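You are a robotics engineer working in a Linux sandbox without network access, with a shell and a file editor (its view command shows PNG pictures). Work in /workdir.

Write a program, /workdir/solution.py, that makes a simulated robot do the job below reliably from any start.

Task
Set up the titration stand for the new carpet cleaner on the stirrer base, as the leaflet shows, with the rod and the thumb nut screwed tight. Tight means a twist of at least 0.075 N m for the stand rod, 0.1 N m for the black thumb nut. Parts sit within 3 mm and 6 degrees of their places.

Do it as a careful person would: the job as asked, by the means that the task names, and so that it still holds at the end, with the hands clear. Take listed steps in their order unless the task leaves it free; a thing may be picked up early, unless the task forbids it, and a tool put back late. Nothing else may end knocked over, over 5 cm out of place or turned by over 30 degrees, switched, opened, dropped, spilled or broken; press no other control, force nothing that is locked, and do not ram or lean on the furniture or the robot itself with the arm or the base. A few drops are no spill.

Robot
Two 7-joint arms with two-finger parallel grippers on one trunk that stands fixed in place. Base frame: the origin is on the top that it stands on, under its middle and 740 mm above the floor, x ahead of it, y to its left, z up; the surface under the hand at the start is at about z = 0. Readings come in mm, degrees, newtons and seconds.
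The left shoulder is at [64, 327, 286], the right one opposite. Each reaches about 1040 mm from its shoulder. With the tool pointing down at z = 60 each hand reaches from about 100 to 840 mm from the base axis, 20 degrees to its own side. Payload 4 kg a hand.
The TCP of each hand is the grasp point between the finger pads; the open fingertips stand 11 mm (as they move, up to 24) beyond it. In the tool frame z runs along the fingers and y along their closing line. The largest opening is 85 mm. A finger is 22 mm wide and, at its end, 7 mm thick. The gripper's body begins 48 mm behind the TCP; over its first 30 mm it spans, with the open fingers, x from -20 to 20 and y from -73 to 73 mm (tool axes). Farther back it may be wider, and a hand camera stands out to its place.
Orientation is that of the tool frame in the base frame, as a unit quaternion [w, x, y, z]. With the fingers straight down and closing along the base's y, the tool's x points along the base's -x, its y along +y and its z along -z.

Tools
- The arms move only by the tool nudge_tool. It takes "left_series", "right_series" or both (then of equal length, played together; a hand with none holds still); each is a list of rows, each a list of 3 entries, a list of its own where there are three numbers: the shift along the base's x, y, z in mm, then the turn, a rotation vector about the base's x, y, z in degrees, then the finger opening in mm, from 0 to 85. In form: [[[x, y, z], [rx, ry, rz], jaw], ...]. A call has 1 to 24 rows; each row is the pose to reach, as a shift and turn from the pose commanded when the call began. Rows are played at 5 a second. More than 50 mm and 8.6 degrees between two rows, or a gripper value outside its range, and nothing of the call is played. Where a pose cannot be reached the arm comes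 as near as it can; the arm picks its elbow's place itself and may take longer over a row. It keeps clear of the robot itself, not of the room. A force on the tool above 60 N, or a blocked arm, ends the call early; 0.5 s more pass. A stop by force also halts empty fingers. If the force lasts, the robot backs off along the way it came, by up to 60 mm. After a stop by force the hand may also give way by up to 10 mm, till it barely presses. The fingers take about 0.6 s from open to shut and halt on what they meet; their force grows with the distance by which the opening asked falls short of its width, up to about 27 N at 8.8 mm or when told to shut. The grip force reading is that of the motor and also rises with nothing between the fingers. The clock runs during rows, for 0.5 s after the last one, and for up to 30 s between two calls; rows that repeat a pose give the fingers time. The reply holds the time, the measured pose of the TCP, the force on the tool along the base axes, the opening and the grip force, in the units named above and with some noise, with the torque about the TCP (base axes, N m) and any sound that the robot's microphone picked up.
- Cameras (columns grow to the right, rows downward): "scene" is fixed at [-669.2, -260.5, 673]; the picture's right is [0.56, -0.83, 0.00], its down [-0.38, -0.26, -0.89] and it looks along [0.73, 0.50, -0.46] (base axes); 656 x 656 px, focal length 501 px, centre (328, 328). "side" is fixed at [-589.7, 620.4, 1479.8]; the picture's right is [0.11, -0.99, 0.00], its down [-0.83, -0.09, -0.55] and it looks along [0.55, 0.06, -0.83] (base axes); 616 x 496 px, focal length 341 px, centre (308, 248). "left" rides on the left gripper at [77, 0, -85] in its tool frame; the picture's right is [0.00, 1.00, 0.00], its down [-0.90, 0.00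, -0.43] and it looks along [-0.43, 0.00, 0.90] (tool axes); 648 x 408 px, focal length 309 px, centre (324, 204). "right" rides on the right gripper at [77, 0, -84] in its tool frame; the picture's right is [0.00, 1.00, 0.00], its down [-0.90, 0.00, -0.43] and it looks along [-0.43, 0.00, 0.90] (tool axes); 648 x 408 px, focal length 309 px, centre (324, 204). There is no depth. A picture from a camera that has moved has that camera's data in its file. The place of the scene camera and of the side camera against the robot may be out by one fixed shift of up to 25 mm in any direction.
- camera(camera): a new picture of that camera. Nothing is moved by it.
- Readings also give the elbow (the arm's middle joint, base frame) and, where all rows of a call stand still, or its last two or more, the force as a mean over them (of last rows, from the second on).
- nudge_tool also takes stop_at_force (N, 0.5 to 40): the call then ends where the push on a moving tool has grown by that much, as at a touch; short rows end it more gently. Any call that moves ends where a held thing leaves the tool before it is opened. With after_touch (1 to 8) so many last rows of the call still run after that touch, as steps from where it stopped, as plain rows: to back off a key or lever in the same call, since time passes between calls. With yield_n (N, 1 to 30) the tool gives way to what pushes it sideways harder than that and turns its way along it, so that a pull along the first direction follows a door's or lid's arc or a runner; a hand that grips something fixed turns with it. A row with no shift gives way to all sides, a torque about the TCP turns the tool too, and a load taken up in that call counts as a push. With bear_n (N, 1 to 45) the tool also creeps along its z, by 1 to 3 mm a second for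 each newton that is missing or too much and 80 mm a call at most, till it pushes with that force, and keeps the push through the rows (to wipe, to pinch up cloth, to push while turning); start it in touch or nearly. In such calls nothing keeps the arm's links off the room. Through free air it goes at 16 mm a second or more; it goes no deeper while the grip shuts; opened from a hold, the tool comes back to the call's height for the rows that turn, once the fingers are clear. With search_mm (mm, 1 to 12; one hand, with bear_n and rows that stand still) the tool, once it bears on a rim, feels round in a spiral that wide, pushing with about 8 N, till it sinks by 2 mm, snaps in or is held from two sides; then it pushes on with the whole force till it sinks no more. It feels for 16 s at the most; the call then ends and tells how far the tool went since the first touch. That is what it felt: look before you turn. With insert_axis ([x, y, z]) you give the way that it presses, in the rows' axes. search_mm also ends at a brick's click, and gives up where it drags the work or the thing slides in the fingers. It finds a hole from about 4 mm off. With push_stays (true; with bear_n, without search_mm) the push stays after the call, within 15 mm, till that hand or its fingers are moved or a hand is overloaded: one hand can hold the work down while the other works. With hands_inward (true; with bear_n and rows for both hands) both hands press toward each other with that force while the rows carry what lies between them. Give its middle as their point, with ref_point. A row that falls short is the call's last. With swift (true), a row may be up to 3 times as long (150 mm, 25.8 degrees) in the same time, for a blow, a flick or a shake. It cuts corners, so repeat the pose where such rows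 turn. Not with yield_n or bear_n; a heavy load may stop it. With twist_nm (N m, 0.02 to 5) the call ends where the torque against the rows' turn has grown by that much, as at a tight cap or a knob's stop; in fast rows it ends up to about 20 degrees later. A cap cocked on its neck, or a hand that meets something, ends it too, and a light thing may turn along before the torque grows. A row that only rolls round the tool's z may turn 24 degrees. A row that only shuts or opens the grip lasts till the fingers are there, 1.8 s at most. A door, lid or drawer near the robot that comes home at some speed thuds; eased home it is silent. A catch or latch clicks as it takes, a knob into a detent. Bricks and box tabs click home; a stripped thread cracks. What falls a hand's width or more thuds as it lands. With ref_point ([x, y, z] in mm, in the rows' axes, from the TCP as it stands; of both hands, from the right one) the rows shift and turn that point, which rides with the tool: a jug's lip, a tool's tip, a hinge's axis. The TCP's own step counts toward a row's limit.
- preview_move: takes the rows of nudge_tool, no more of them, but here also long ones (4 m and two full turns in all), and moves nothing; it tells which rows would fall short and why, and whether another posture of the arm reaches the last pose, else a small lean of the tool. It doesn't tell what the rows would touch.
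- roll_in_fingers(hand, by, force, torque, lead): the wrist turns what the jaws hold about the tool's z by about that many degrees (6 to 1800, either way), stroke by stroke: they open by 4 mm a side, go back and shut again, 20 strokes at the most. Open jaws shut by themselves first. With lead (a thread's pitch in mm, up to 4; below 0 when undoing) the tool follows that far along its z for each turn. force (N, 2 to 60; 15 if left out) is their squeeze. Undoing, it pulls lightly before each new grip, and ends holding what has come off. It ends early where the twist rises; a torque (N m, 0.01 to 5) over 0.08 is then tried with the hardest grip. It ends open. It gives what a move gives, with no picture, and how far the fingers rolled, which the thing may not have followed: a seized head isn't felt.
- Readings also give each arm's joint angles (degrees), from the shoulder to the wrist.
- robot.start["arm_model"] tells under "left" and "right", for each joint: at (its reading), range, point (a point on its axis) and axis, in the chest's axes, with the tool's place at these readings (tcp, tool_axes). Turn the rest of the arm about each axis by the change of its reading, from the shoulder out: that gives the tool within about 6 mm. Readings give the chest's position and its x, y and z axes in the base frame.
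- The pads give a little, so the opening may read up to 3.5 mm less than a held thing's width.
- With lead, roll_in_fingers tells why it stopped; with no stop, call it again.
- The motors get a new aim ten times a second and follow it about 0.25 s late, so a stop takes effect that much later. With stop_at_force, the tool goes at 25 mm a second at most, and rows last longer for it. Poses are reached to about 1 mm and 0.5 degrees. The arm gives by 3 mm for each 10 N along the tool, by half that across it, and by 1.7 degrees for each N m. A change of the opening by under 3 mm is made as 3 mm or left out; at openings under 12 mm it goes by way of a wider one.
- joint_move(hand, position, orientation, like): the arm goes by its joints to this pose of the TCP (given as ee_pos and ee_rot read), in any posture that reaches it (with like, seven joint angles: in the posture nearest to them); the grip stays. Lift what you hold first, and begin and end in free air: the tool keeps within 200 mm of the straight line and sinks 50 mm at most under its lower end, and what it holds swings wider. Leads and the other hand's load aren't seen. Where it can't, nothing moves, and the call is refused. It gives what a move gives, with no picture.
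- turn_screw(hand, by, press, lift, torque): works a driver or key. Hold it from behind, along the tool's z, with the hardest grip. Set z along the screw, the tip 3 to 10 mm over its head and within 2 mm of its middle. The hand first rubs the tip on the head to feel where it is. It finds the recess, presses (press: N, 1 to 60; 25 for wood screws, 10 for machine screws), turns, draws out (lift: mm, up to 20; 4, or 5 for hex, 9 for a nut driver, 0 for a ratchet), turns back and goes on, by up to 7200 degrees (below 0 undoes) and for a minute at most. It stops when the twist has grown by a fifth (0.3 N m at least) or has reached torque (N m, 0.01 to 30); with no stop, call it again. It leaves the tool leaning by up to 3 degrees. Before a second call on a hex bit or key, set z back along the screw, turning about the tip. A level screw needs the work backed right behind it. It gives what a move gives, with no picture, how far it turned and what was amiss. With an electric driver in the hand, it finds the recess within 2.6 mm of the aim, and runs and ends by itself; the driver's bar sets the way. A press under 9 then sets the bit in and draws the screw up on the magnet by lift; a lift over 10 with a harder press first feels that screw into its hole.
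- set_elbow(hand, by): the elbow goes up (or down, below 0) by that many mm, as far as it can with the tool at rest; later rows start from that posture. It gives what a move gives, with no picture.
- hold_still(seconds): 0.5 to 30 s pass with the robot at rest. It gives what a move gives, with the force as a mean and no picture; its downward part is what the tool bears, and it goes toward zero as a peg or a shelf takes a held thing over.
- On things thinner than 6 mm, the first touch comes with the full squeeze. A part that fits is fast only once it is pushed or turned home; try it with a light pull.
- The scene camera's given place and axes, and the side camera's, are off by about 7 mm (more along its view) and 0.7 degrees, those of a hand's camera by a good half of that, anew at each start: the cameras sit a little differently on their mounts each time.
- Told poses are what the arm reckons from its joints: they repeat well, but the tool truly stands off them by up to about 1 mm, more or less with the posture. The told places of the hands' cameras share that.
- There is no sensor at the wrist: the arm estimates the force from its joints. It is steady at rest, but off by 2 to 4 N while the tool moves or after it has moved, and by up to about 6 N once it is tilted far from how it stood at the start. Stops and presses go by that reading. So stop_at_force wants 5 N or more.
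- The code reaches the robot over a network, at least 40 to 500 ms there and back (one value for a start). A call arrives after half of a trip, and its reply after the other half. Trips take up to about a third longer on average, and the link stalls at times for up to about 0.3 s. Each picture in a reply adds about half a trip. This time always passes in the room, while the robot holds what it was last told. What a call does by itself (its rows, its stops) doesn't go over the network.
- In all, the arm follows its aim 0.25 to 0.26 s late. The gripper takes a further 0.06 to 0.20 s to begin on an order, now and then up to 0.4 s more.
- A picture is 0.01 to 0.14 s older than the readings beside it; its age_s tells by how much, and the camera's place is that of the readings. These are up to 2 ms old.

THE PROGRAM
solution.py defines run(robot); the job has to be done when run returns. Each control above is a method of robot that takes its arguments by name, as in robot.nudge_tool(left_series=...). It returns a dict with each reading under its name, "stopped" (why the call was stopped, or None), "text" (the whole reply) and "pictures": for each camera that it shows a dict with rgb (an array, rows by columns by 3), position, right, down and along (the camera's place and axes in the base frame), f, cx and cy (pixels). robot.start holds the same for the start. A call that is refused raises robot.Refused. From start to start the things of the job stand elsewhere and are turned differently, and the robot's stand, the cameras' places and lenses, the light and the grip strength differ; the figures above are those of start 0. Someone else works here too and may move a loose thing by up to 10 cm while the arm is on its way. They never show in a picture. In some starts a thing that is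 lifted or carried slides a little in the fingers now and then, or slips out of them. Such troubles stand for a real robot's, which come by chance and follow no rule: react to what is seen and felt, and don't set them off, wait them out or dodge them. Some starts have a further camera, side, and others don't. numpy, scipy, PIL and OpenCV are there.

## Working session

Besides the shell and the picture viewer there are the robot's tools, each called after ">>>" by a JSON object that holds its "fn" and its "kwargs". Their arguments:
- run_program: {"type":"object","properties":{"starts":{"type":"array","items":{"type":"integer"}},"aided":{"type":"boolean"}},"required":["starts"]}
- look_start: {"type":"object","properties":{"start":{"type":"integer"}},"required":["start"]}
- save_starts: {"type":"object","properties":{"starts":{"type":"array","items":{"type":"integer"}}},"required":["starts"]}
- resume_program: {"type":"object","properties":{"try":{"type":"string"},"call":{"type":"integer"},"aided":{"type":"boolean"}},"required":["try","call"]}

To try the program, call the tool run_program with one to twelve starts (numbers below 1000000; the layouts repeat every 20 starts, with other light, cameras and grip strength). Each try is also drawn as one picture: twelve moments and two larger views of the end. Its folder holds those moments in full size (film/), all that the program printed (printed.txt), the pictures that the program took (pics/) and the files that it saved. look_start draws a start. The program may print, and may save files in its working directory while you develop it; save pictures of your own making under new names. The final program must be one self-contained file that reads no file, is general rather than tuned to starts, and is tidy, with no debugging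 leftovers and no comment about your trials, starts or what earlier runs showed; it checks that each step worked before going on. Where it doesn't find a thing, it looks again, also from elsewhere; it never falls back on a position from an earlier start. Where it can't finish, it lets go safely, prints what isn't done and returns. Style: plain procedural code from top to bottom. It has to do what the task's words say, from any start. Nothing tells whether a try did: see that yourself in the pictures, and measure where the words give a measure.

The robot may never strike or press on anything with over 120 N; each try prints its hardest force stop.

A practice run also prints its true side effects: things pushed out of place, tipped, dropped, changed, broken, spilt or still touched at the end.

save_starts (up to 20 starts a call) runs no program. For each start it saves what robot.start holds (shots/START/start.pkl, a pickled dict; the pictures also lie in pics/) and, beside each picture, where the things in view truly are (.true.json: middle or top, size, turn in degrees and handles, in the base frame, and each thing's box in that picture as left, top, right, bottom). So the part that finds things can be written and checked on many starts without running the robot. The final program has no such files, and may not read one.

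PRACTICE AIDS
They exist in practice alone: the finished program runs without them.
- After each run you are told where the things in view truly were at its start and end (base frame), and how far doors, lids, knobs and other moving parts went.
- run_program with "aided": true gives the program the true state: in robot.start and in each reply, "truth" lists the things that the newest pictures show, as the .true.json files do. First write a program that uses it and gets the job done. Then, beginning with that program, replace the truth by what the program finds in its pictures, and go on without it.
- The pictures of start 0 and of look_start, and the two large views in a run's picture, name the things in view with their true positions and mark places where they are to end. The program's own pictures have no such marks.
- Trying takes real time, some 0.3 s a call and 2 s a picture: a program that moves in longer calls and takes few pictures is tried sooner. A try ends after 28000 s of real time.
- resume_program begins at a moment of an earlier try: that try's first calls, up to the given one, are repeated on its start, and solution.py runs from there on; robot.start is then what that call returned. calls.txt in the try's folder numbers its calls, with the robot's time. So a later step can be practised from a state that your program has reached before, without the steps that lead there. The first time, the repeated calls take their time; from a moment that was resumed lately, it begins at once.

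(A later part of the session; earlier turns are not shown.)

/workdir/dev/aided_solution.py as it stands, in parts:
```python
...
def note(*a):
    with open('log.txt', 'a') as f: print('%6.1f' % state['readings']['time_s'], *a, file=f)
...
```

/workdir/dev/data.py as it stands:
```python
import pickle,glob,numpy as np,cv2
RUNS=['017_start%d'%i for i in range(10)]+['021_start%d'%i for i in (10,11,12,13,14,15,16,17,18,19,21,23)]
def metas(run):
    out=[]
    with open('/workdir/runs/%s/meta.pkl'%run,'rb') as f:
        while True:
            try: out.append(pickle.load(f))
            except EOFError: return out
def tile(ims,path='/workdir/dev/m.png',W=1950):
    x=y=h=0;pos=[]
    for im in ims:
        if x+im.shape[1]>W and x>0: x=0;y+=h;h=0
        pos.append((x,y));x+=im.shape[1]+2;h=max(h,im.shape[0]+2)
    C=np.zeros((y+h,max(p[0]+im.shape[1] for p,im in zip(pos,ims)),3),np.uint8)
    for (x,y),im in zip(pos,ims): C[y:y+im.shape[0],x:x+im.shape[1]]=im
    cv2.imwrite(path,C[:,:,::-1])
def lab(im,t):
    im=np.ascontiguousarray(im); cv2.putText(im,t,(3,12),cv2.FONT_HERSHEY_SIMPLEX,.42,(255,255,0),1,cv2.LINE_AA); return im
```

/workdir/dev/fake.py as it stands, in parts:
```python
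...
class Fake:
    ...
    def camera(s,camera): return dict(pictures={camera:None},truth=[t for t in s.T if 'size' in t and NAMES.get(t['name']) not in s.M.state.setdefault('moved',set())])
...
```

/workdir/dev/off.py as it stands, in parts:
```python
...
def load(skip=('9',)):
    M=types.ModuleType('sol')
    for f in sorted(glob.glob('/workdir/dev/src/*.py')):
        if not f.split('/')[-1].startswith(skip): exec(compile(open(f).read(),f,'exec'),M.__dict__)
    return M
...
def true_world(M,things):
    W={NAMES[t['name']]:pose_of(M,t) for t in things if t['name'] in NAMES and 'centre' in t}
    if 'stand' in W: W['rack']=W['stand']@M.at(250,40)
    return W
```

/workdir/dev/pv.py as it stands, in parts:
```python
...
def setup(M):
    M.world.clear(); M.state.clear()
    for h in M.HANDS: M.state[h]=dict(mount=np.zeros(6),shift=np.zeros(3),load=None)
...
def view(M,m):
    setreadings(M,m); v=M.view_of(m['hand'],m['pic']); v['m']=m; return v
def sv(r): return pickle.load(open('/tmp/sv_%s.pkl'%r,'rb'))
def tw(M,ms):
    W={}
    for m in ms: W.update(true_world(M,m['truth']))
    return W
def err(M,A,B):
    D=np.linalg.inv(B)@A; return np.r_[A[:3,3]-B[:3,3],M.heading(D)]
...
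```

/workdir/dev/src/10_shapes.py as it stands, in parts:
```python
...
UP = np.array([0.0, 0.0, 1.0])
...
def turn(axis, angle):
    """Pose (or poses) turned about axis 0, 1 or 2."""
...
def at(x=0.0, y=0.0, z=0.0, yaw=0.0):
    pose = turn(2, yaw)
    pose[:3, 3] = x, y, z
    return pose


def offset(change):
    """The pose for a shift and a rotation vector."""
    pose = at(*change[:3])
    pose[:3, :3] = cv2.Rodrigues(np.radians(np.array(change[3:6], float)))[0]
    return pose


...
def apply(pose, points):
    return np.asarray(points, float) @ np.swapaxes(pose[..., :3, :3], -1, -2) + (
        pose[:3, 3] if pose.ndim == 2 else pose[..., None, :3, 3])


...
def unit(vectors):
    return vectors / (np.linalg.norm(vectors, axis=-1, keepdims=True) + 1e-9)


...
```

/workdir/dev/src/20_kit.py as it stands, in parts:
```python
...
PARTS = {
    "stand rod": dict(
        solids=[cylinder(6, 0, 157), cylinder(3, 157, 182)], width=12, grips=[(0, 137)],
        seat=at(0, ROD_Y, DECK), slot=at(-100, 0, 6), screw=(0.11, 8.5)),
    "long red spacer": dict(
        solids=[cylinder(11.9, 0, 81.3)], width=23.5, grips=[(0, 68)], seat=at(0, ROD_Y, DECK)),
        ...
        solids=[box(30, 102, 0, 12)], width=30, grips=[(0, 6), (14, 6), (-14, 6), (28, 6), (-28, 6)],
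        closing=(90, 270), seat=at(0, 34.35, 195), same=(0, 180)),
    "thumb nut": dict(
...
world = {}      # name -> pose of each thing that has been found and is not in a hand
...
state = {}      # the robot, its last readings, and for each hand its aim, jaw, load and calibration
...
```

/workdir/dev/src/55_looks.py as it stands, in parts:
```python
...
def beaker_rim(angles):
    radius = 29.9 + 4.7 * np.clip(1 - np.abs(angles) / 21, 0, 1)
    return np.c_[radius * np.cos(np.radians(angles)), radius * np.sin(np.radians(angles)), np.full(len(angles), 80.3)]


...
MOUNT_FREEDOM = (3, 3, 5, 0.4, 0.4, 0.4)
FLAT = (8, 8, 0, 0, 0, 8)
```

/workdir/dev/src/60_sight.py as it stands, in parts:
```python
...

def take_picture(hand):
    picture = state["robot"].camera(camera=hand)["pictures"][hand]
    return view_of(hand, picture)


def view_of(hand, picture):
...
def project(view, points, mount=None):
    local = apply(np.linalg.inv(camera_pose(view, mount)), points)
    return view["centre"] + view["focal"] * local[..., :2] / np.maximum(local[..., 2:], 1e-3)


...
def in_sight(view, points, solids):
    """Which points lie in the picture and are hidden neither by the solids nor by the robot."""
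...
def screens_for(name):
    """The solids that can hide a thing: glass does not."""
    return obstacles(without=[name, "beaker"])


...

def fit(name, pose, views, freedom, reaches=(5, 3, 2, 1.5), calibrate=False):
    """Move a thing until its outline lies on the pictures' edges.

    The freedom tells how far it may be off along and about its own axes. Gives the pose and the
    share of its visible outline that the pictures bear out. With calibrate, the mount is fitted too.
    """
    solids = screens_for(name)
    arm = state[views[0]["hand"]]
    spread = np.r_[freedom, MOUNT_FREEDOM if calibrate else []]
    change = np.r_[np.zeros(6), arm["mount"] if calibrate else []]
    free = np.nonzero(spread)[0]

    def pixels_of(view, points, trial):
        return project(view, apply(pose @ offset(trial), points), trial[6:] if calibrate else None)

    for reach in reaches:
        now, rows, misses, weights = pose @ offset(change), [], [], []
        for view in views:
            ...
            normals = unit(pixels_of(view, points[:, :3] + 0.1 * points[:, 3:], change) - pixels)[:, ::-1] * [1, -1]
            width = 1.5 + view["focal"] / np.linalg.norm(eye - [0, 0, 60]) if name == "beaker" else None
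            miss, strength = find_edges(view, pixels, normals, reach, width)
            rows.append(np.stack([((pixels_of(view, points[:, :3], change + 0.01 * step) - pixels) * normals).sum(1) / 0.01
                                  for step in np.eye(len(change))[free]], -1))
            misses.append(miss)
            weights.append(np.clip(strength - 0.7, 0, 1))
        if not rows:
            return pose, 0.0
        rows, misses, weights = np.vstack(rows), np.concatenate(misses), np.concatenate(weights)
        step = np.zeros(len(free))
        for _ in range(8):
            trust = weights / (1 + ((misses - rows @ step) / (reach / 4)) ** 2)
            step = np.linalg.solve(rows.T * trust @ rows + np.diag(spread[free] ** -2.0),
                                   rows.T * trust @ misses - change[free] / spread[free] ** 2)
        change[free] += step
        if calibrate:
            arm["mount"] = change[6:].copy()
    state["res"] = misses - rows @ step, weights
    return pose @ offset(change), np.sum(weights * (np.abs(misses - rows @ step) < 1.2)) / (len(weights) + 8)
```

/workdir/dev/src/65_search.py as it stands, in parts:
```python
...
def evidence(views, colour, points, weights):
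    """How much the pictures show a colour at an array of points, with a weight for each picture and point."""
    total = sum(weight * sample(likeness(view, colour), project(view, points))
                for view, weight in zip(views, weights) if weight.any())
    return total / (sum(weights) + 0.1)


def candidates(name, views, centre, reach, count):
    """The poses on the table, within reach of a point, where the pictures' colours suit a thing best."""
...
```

```bash
cd /workdir; python3 - <<'E'
import re
p='dev/src/60_sight.py'; s=open(p).read()
s=s.replace('''def take_picture(hand):
    picture = state["robot"].camera(camera=hand)["pictures"][hand]
    return view_of(hand, picture)
''','''def take_picture(hand):
    state["last"] = state["robot"].camera(camera=hand); keep(hand); return view_of(hand, state["last"]["pictures"][hand])  # dev
    return view_of(hand, state["robot"].camera(camera=hand)["pictures"][hand])
''')
s=s.replace('''def fit(name, pose, views, freedom, reaches=(5, 3, 2, 1.5), calibrate=False):
    """Move a thing until its outline lies on the pictures' edges.

    The freedom tells how far it may be off along and about its own axes. Gives the pose and the
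    share of its visible outline that the pictures bear out. With calibrate, the mount is fitted too.
    """''','''def fit(name, pose, views, freedom, reaches=(9, 6, 4, 2.5, 1.5), about=np.eye(4), calibrate=False):
    """Move a thing until its outline lies on the pictures' edges.

    The freedom tells how far it may be off along and about the axes of a frame in the thing; the
    reaches, in pixels, how far edges are sought in each round. Gives the pose and the share of the
    visible outline that the pictures bear out (nan if it is hidden). Calibrating fits the mount too.
    """''')
s=s.replace('''    def pixels_of(view, points, trial):
        return project(view, apply(pose @ offset(trial), points), trial[6:] if calibrate else None)

    for reach in reaches:
        now, rows, misses, weights = pose @ offset(change), [], [], []''','''    def pose_for(trial):
        return pose @ about @ offset(trial) @ np.linalg.inv(about)

    def pixels_of(view, points, trial):
        return project(view, apply(pose_for(trial), points), trial[6:] if calibrate else None)

    for reach in reaches:
        now, rows, misses, weights = pose_for(change), [], [], []''')
s=s.replace("            return pose, 0.0","            return pose, np.nan")
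s=s.replace('''    state["res"] = misses - rows @ step, weights
    return pose @ offset(change),''','''    state["res"] = misses - rows @ step, weights  # dev
    return pose_for(change),''')
open(p,'w').write(s)
p='dev/src/20_kit.py'; s=open(p).read()
s=s.replace('''closing=(90, 270), seat=at(0, 34.35, 195), same=(0, 180)),''','''closing=(90, 270), seat=at(0, 34.35, 195), on="electrode head", same=(0, 180)),''')
open(p,'w').write(s)
E
cat > /tmp/t10.py <<'E'
import sys; sys.path.insert(0,'/workdir/dev')
from pv import *
M=load()
for r in RUNS[:20]:
    W=tw(M,sv(r)); o=[]
    for n,p in M.PARTS.items():
        if 'slot' in p: o.append(err(M,W[n],W['rack']@p['slot']))
    print(r,*[np.round(x,0) for x in o])
E
python3 /tmp/t10.py; cat /tmp/t4.py 2>/dev/null | head -40
```

```text
017_start0 [-1. -0.  0. -0.] [-0.  0.  0. -0.] [-1.  0.  0. -0.] [-1.  0.  0. -0.] [-0.  1.  0. -0.]
017_start1 [0. 0. 0. 0.] [0. 0. 0. 0.] [0. 0. 0. 0.] [0. 0. 0. 0.] [0. 0. 0. 0.]
017_start2 [0. 0. 0. 0.] [0. 0. 0. 0.] [0. 0. 0. 0.] [0. 0. 0. 0.] [0. 0. 0. 0.]
017_start3 [0. 0. 0. 0.] [0. 0. 0. 0.] [0. 0. 0. 0.] [0. 0. 0. 0.] [0. 0. 0. 0.]
017_start4 [ 0. -0.  0. -0.] [-0.  0.  0. -0.] [-1.  0.  0. -0.] [-1.  0.  0. -0.] [-0.  1.  0. -0.]
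017_start5 [ 0. -0.  0. -0.] [ 1. -1.  0. -0.] [ 0.  0.  0. -0.] [ 0. -1.  0. -0.] [-0. -0.  0. -0.]
017_start6 [ 0. -0.  0. -0.] [ 1. -1.  0. -0.] [ 0.  0.  0. -0.] [ 0. -1.  0. -0.] [-0. -0.  0. -0.]
017_start7 [ 0. -0.  0. -0.] [ 1. -1.  0. -0.] [ 0.  0.  0. -0.] [ 0. -1.  0. -0.] [-0. -0.  0. -0.]
017_start8 [ 0. -0.  0. -0.] [-0.  0.  0. -0.] [-1.  0.  0. -0.] [-1.  0.  0. -0.] [-0.  1.  0. -0.]
017_start9 [ 0. -0.  0. -0.] [ 1. -1.  0. -0.] [ 0.  0.  0. -0.] [ 0. -1.  0. -0.] [-0. -0.  0. -0.]
021_start10 [0. 0. 0. 0.] [0. 0. 0. 0.] [0. 0. 0. 0.] [0. 0. 0. 0.] [0. 0. 0. 0.]
021_start11 [ 0. -0.  0. -0.] [-0. -1.  0. -0.] [ 0.  0.  0. -0.] [ 0. -1.  0. -0.] [-0. -0.  0. -0.]
021_start12 [ 0. -0.  0. -0.] [-0. -1.  0. -0.] [ 0.  0.  0. -0.] [ 0. -1.  0. -0.] [-0. -0.  0. -0.]
021_start13 [0. 0. 0. 0.] [0. 0. 0. 0.] [0. 0. 0. 0.] [0. 0. 0. 0.] [0. 0. 0. 0.]
021_start14 [ 0. -0.  0. -0.] [ 1. -1.  0. -0.] [ 0.  0.  0. -0.] [ 0. -1.  0. -0.] [-0. -0.  0. -0.]
021_start15 [-1. -0.  0. -0.] [-0.  0.  0. -0.] [-1.  0.  0. -0.] [-1.  0.  0. -0.] [-0.  1.  0. -0.]
021_start16 [ 0. -0.  0. -0.] [-0.  0.  0. -0.] [-1.  0.  0. -0.] [-1.  0.  0. -0.] [-0.  1.  0. -0.]
021_start17 [-1. -0.  0. -0.] [-0.  0.  0. -0.] [-1.  0.  0. -0.] [-1.  0.  0. -0.] [-0.  1.  0. -0.]
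021_start18 [-1. -0.  0. -0.] [-0.  0.  0. -0.] [-1.  0.  0. -0.] [-1.  0.  0. -0.] [-0.  1.  0. -0.]
021_start19 [ 0. -0.  0. -0.] [-0. -1.  0. -0.] [ 0.  0.  0. -0.] [ 0. -1.  0. -0.] [-0. -0.  0. -0.]
import sys; sys.path.insert(0,'/workdir/dev')
from pv import *
M=load(); CAL=pickle.load(open('/tmp/cal.pkl','rb'))
PT={'red':('long red spacer',[(9,0,81),(-9,0,81),(0,9,81),(0,-9,81)]),'black':('short black spacer',[(9,0,49),(-9,0,49),(0,9,49),(0,-9,49)]),'nut':('thumb nut',[(9,0,20),(-9,0,20),(0,9,20),(0,-9,20)]),
'ycap':('yellow vial',[(0,0,66),(5,0,66)]),'gcap':('green vial',[(0,0,66),(5,0,66)]),'head':('electrode head',[(15,30,20),(-15,0,20)]),'arm':('burette arm',[(0,0,12),(0,15,12)]),'bar':('stir bar',[(0,0,5),(6,0,5)]),
'deck':('stand',[(-50,50,45),(50,20,45)]),'ring':('stand',[(32.3,-20,57),(-32.3,-20,57)]),'ycup':('stand',[(58+15.3,-63,61),(58-15.3,-63,61)]),'gcup':('stand',[(-58+15.3,-63,61),(-58-15.3,-63,61)]),
'funnel':('funnel',[(8,0,44),(-8,0,44)]),'orange':('temperature probe',[(0,0,100)]),'navy':('pH electrode',[(0,0,100)]),'collar':('burette',[(8,0,83),(-8,0,83)]),'rack':('rack',[(-75,8,94),(75,-8,94),(-115,0,94)]),'leaf':('leaflet',[(-100,10,20),(100,10,20),(0,10,20)])}
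S={k:[] for k in list(PT)+['table','ref']}
rng=np.random.default_rng(0)
for r in RUNS:
    setup(M); ms=sv(r); W=tw(M,ms); M.world.update(W)
    for m in ms:
        h=m['hand']; M.state[h].update(mount=CAL[r][h][0],shift=CAL[r][h][1]); v=view(M,m); L=np.log(v['image']+6)
        g=M.apply(W['stand'],np.c_[rng.uniform(-520,350,400),rng.uniform(-230,200,400),np.zeros(400)]); g=g[M.in_sight(v,g,M.obstacles())]
        if len(g)<40: continue
        t=M.sample(L,M.project(v,g)[None])[0]; ref=np.median(t,0); S['table']+=list(t[:10]-ref); S['ref'].append(ref-ref.mean())
        for k,(n,P) in PT.items():
            if n not in W: continue
            P=M.apply(W[n],P); ok=M.in_sight(v,P,M.screens_for(n)) if k!='rack' else M.in_sight(v,P,M.obstacles())
            if ok.any(): S[k]+=list(M.sample(L,M.project(v,P[ok])[None])[0]-ref)

for i,(k,a) in enumerate(S.items()):
    a=np.array(a); F=np.c_[a.mean(1),a[:,0]-a[:,1],a[:,2]-a[:,1]]
    print('%7s'%k,len(a),*[np.percentile(F[:,j],[5,50,95]) for j in range(3)])
```

```bash
cd /workdir; cat >> dev/src/65_search.py <<'E'


def turned_to_spout(pose, views):
    """The beaker's pose, turned to where its rim bulges out."""
    poses = pose @ turn(2, np.arange(0.0, 360, 3))
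    spout = beaker_rim(np.arange(-12.0, 13, 2))
    plain = unit(spout * [1, 1, 0]) * 29.9 + spout * UP
    score = 0
    for sign, line in ((1, spout), (-1, plain)):
        points = apply(poses, line)
        weights = [in_sight(view, points.reshape(-1, 3), screens_for("beaker")).reshape(len(poses), -1) for view in views]
        score = score + sign * evidence(views, "glint", points, weights).mean(1)
    return poses[score.argmax()]


def find(name, views, centre, reach):
    """Search the pictures for a thing that stands on the table, and note its pose. Tells whether it was found."""
    world.pop(name, None)
    best = SURE
    for score, pose in candidates(name, views, centre, reach, 3):
        pose, support = fit(name, pose, views, FLAT)
        if name == "beaker":
            pose, support = fit(name, turned_to_spout(pose, views), views, FLAT, NARROW)
        note("    find", name, "%.2f %.2f" % (score, support), miss(name, pose))  # dev
        if score * support > best:
            best, world[name] = score * support, pose
    return name in world
E
python3 - <<'E'
p='/workdir/dev/src/55_looks.py'; s=open(p).read()
s=s.replace('''FLAT = (8, 8, 0, 0, 0, 8)''','''FLAT = (8, 8, 0, 0, 0, 8)
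WIDE, NARROW = (9, 6, 4, 2.5, 1.5), (4, 3, 2, 1.5)
SURE = 0.3''')
open(p,'w').write(s)
p='/workdir/dev/src/60_sight.py'; s=open(p).read()
s=s.replace("reaches=(9, 6, 4, 2.5, 1.5), about","reaches=WIDE, about")
open(p,'w').write(s)
E
cat > /tmp/t11.py <<'E'
import sys; sys.path.insert(0,'/workdir/dev')
from pv import *
M=load(); CAL=pickle.load(open('/tmp/cal.pkl','rb'))
ORDER=['rack','leaflet','electrode head','burette arm','long red spacer','yellow vial','green vial','short black spacer','thumb nut','beaker','stir bar']
L=[]
M.note=lambda *a: L.append(a); M.miss=lambda n,p: err(M,p,W[n])
for r in RUNS[int(sys.argv[1])::2]:
    setup(M); ms=sv(r); W=tw(M,ms); V=[view(M,m) for m in ms]; t=time.time()
    for h in M.HANDS: M.state[h].update(mount=CAL[r][h][0],shift=CAL[r][h][1])
    M.world['stand']=W['stand']; vs=[v for v in V if v['m']['tag']!='cal']
    for n in ORDER:
        L.clear(); ok=M.find(n,vs,M.apply(W['stand'],[-100,0,0]),520)
        sc=[(np.prod([float(x) for x in a[2].split()]),np.linalg.norm(a[3][:2])) for a in L]
        e=err(M,M.world[n],W[n]) if ok else np.full(4,np.nan)
        print('%s|%s|%.2f|%.2f|%.1f|%.1f'%(n,r,max([s for s,d in sc if d<8],default=0),max([s for s,d in sc if d>=8],default=0),np.linalg.norm(e[:2]),e[3]),flush=True)
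        if n=='rack':
            for k,p in M.PARTS.items():
                if 'slot' in p: M.world[k]=M.world['rack']@p['slot']
E
(python3 /tmp/t11.py 0 > /tmp/a0.txt 2>&1 & python3 /tmp/t11.py 1 > /tmp/a1.txt 2>&1; wait); cat > /tmp/sum2.py <<'E'
import collections,numpy as np
D=collections.defaultdict(list)
for f in ('/tmp/a0.txt','/tmp/a1.txt'):
    for l in open(f):
        p=l.strip().split('|')
        if len(p)<6: print(l.rstrip()); continue
        D[p[0]].append([float(x) for x in p[2:]])
for n,a in D.items():
    a=np.array(a); print('%-20s true min %.2f med %.2f false max %.2f err max %.1f'%(n,a[:,0].min(),np.median(a[:,0]),np.nanmax(a[:,1]),a[:,2].max()), np.round(a[:,3]) if n in('beaker','leaflet','rack','electrode head','stir bar') else '')
E
python3 /tmp/sum2.py
```

```text
Traceback (most recent call last):
  File "/tmp/t11.py", line 12, in <module>
    L.clear(); ok=M.find(n,vs,M.apply(W['stand'],[-100,0,0]),520)
                  ~~~~~~^^^^^^^^^^^^^^^^^^^^^^^^^^^^^^^^^^^^^^^^^
  File "/workdir/dev/src/65_search.py", line 76, in find
    for score, pose in candidates(name, views, centre, reach, 3):
                       ~~~~~~~~~~^^^^^^^^^^^^^^^^^^^^^^^^^^^^^^^
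  File "/workdir/dev/src/65_search.py", line 41, in candidates
    is_round = name in PARTS and (PARTS[name]["same"] is None or name == "beaker")
                                  ~~~~~~~~~~~^^^^^^^^
KeyError: 'same'
Traceback (most recent call last):
  File "/tmp/t11.py", line 12, in <module>
    L.clear(); ok=M.find(n,vs,M.apply(W['stand'],[-100,0,0]),520)
                  ~~~~~~^^^^^^^^^^^^^^^^^^^^^^^^^^^^^^^^^^^^^^^^^
  File "/workdir/dev/src/65_search.py", line 76, in find
    for score, pose in candidates(name, views, centre, reach, 3):
                       ~~~~~~~~~~^^^^^^^^^^^^^^^^^^^^^^^^^^^^^^^
  File "/workdir/dev/src/65_search.py", line 41, in candidates
    is_round = name in PARTS and (PARTS[name]["same"] is None or name == "beaker")
                                  ~~~~~~~~~~~^^^^^^^^
KeyError: 'same'
rack                 true min 0.54 med 0.59 false max 0.31 err max 1.2 [ 0. -0.]
leaflet              true min 0.55 med 0.58 false max 0.33 err max 2.2 [ 0. -0.]
electrode head       true min 0.82 med 0.82 false max 0.28 err max 0.7 [-0. -0.]
burette arm          true min 0.75 med 0.76 false max 0.25 err max 0.7 
```

```bash
cd /workdir; sed -i 's/is_round = name in PARTS and (PARTS\[name\]\["same"\] is None or name == "beaker")/is_round = name == "beaker" or (name in PARTS and "same" not in PARTS[name])/' dev/src/65_search.py; (python3 /tmp/t11.py 0 > /tmp/a0.txt 2>&1 & python3 /tmp/t11.py 1 > /tmp/a1.txt 2>&1; wait); python3 /tmp/sum2.py
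```

```text
rack                 true min 0.47 med 0.60 false max 0.41 err max 1.3 [ 0. -0. -0.  0.  0. -0.  0.  0.  0.  0. -0. -0.  0.  0.  0.  0.  0. -0.
 -0. -0.  0. -0.]
leaflet              true min 0.46 med 0.56 false max 0.35 err max 3.1 [ 0. -0.  0.  0. -0.  0. -0. -0.  0.  0. -0. -0.  0. -0.  0. -0.  0.  0.
  0.  0.  0.  0.]
electrode head       true min 0.60 med 0.82 false max 0.33 err max 1.6 [-0.  0.  0.  0.  0. -0.  0. -0. -0.  0. -0. -0. -0.  0. -0. -0. -0. -1.
 -0.  0. -0. -0.]
burette arm          true min 0.56 med 0.75 false max 0.33 err max 1.1 
long red spacer      true min 0.46 med 0.62 false max 0.11 err max 1.9 
yellow vial          true min 0.62 med 0.77 false max 0.17 err max 1.2 
green vial           true min 0.48 med 0.77 false max 0.20 err max 1.2 
short black spacer   true min 0.47 med 0.62 false max 0.27 err max 1.3 
thumb nut            true min 0.48 med 0.62 false max 0.17 err max 1.3 
beaker               true min 0.65 med 0.93 false max 0.05 err max 1.4 [ 0.  0. -0. -1.  0. -1. -0.  0.  0.  0. -0. -0.  0. -0. -0.  0.  0.  0.
 -0. -1.  0.  0.]
stir bar             true min 0.61 med 0.85 false max 0.54 err max 1.3 [ 179. -179. -180.  180. -179.  179.  179.    0. -180.  179.    1.    1.
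   -1.  179. -180.  180.  180. -180.   -0.   -0.    0.   -0.]
```

```bash
cd /workdir; cat > /tmp/t12.py <<'E'
import sys; sys.path.insert(0,'/workdir/dev')
from pv import *
import collections
M=load(); CAL=pickle.load(open('/tmp/cal.pkl','rb')); D=collections.defaultdict(list); rng=np.random.default_rng(0)
M.note=lambda *a:0; M.miss=lambda *a:0
for r in ['021_start%d'%i for i in (10,11,14,15,16,17,18,19)]:
    setup(M); ms=metas(r)
    for h in M.HANDS: M.state[h].update(mount=CAL[r][h][0],shift=CAL[r][h][1])
    for m in ms:
        if ':' not in m['tag']: continue
        k,n=m['tag'].split(':')
        if k not in('hover','low'): continue
        v=view(M,m); M.world.clear(); M.world.update(m['world']); T=true_world(M,m['truth'])
        for t in T:
            if t not in M.PARTS or t not in M.world: continue
            if t!=n and ('slot' in M.PARTS[t] or T[t][2,3]>3 or np.linalg.norm((T[t]-M.world[n])[:2,3])>160): continue
            p,s=M.fit(t,T[t]@M.at(1,-1,0,2),[v],M.FLAT); nv=len(M.state['res'][0]); e=err(M,p,T[t])
            a=rng.uniform(0,6.28); F=M.at(60*np.cos(a),60*np.sin(a))@T[t]
            _,f=M.fit(t,F,[v],M.FLAT); fo=np.nan
            if t==n and 'slot' not in M.PARTS[t]:
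                keep=M.world[t]; fo=np.linalg.norm(err(M,M.world[t],T[t])[:2]) if M.find(t,[v],F[:3,3],130) else 99; M.world[t]=keep
            D[t,k if t==n else 'nb'].append([s,f,fo,np.linalg.norm(e[:2]),abs(e[3]),nv])
for (n,k),a in sorted(D.items()):
    a=np.array(a); print('%-14s%-6s'%(n[:14],k),len(a),'true',np.sort(a[:,0])[[0,1,len(a)//2]],'false %.2f'%np.nanmax(a[:,1]),'err %.1f %.0f'%(a[:,3].max(),a[:,4].max()),'n',int(a[:,5].min()),np.round(a[:,2]) if k!='nb' and not np.isnan(a[0,2]) else '')
E
python3 /tmp/t12.py
```

```text
beaker        hover  8 true [0.87 0.9  0.92] false 0.14 err 1.6 1 n 178 [1. 1. 0. 1. 0. 2. 0. 0.]
beaker        low    8 true [0.86 0.86 0.93] false 0.12 err 1.6 1 n 178 [0. 1. 0. 1. 0. 2. 0. 0.]
beaker        nb     2 true [0.87 0.88 0.88] false nan err 0.5 1 n 98 
burette       hover  8 true [0.77 0.78 0.82] false 0.31 err 1.3 1 n 220 
burette       low    8 true [0.76 0.79 0.83] false 0.23 err 1.2 1 n 223 
burette arm   hover  9 true [0.86 0.87 0.9 ] false 0.14 err 1.1 0 n 166 [ 1.  1.  0.  1.  0.  1. 99.  1.  1.]
burette arm   low    9 true [0.87 0.9  0.96] false 0.14 err 0.7 0 n 109 [99.  1. 99. 99. 99. 99. 99. 99. 99.]
burette arm   nb     20 true [0.67 0.7  0.91] false 0.21 err 1.4 2 n 34 
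electrode headhover  8 true [0.89 0.89 0.93] false 0.17 err 1.1 0 n 247 [0. 1. 1. 1. 1. 1. 1. 0.]
electrode headlow    8 true [0.88 0.92 0.96] false 0.18 err 1.5 0 n 247 [0. 2. 1. 0. 1. 1. 1. 0.]
electrode headnb     14 true [0.71 0.76 0.96] false 0.25 err 1.6 1 n 54 
funnel        hover  7 true [0.84 0.84 0.91] false 0.19 err 1.2 3 n 140 
funnel        low    7 true [0.81 0.82 0.86] false 0.30 err 1.4 5 n 143 
green vial    hover  7 true [0.85 0.85 0.87] false 0.07 err 1.2 5 n 158 [1. 1. 0. 0. 1. 1. 0.]
green vial    low    7 true [0.81 0.83 0.84] false 0.13 err 1.5 11 n 158 [1. 1. 0. 0. 2. 1. 1.]
green vial    nb     38 true [0.35 0.4  0.81] false 0.51 err 5.7 6 n 21 
long red spacehover  8 true [0.78 0.81 0.84] false 0.09 err 1.9 6 n 78 [1. 2. 0. 1. 1. 1. 1. 1.]
long red spacelow    8 true [0.79 0.79 0.84] false 0.41 err 1.6 5 n 78 [1. 2. 1. 1. 1. 1. 1. 1.]
pH electrode  hover  8 true [0.79 0.8  0.83] false 0.21 err 1.2 3 n 109 
pH electrode  low    8 true [0.8  0.82 0.82] false 0.37 err 1.2 2 n 109 
short black sphover  8 true [0.78 0.8  0.88] false 0.17 err 1.1 7 n 125 [1. 1. 1. 1. 1. 1. 0. 0.]
short black splow    8 true [0.8  0.84 0.86] false 0.50 err 1.5 10 n 125 [99.  1.  1.  1.  1.  1.  0.  0.]
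short black spnb     14 true [0.29 0.46 0.81] false 0.21 err 7.4 5 n 9 
stand rod     hover  8 true [0.7  0.74 0.78] false 0.27 err 1.1 3 n 133 
stand rod     low    8 true [0.75 0.78 0.84] false 0.31 err 1.1 3 n 133 
stir bar      hover  8 true [0.69 0.71 0.76] false 0.26 err 1.1 3 n 34 [99.  1.  1.  0.  1.  1.  1.  1.]
stir bar      low    8 true [0.63 0.69 0.71] false 0.17 err 1.4 2 n 34 [99.  1.  1. 99.  1.  1.  1.  0.]
stir bar      nb     4 true [0.67 0.76 0.81] false 0.29 err 0.9 2 n 34 
temperature prhover  8 true [0.82 0.82 0.86] false 0.37 err 1.1 3 n 102 
temperature prlow    8 true [0.79 0.81 0.84] false 0.29 err 1.2 4 n 102 
thumb nut     hover  6 true [0.71 0.72 0.74] false 0.31 err 1.1 5 n 100 [0. 1. 1. 0. 1. 1.]
thumb nut     low    6 true [0.71 0.72 0.74] false 0.11 err 1.1 5 n 99 [0. 1. 1. 0. 1. 0.]
thumb nut     nb     26 true [0.12 0.53 0.76] false 0.45 err 3.5 4 n 16 
yellow vial   hover  7 true [0.8  0.81 0.85] false 0.16 err 1.4 9 n 157 [1. 1. 1. 1. 1. 1. 1.]
yellow vial   low    7 true [0.7  0.78 0.84] false 0.14 err 1.5 12 n 158 [1. 1. 2. 0. 1. 1. 1.]
yellow vial   nb     26 true [0.39 0.39 0.79] false 0.39 err 5.5 7 n 20 /tmp/t12.py:24: RuntimeWarning: All-NaN slice encountered
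  a=np.array(a); print('%-14s%-6s'%(n[:14],k),len(a),'true',np.sort(a[:,0])[[0,1,len(a)//2]],'false %.2f'%np.nanmax(a[:,1]),'err %.1f %.0f'%(a[:,3].max(),a[:,4].max()),'n',int(a[:,5].min()),np.round(a[:,2]) if k!='nb' and not np.isnan(a[0,2]) else '')
```

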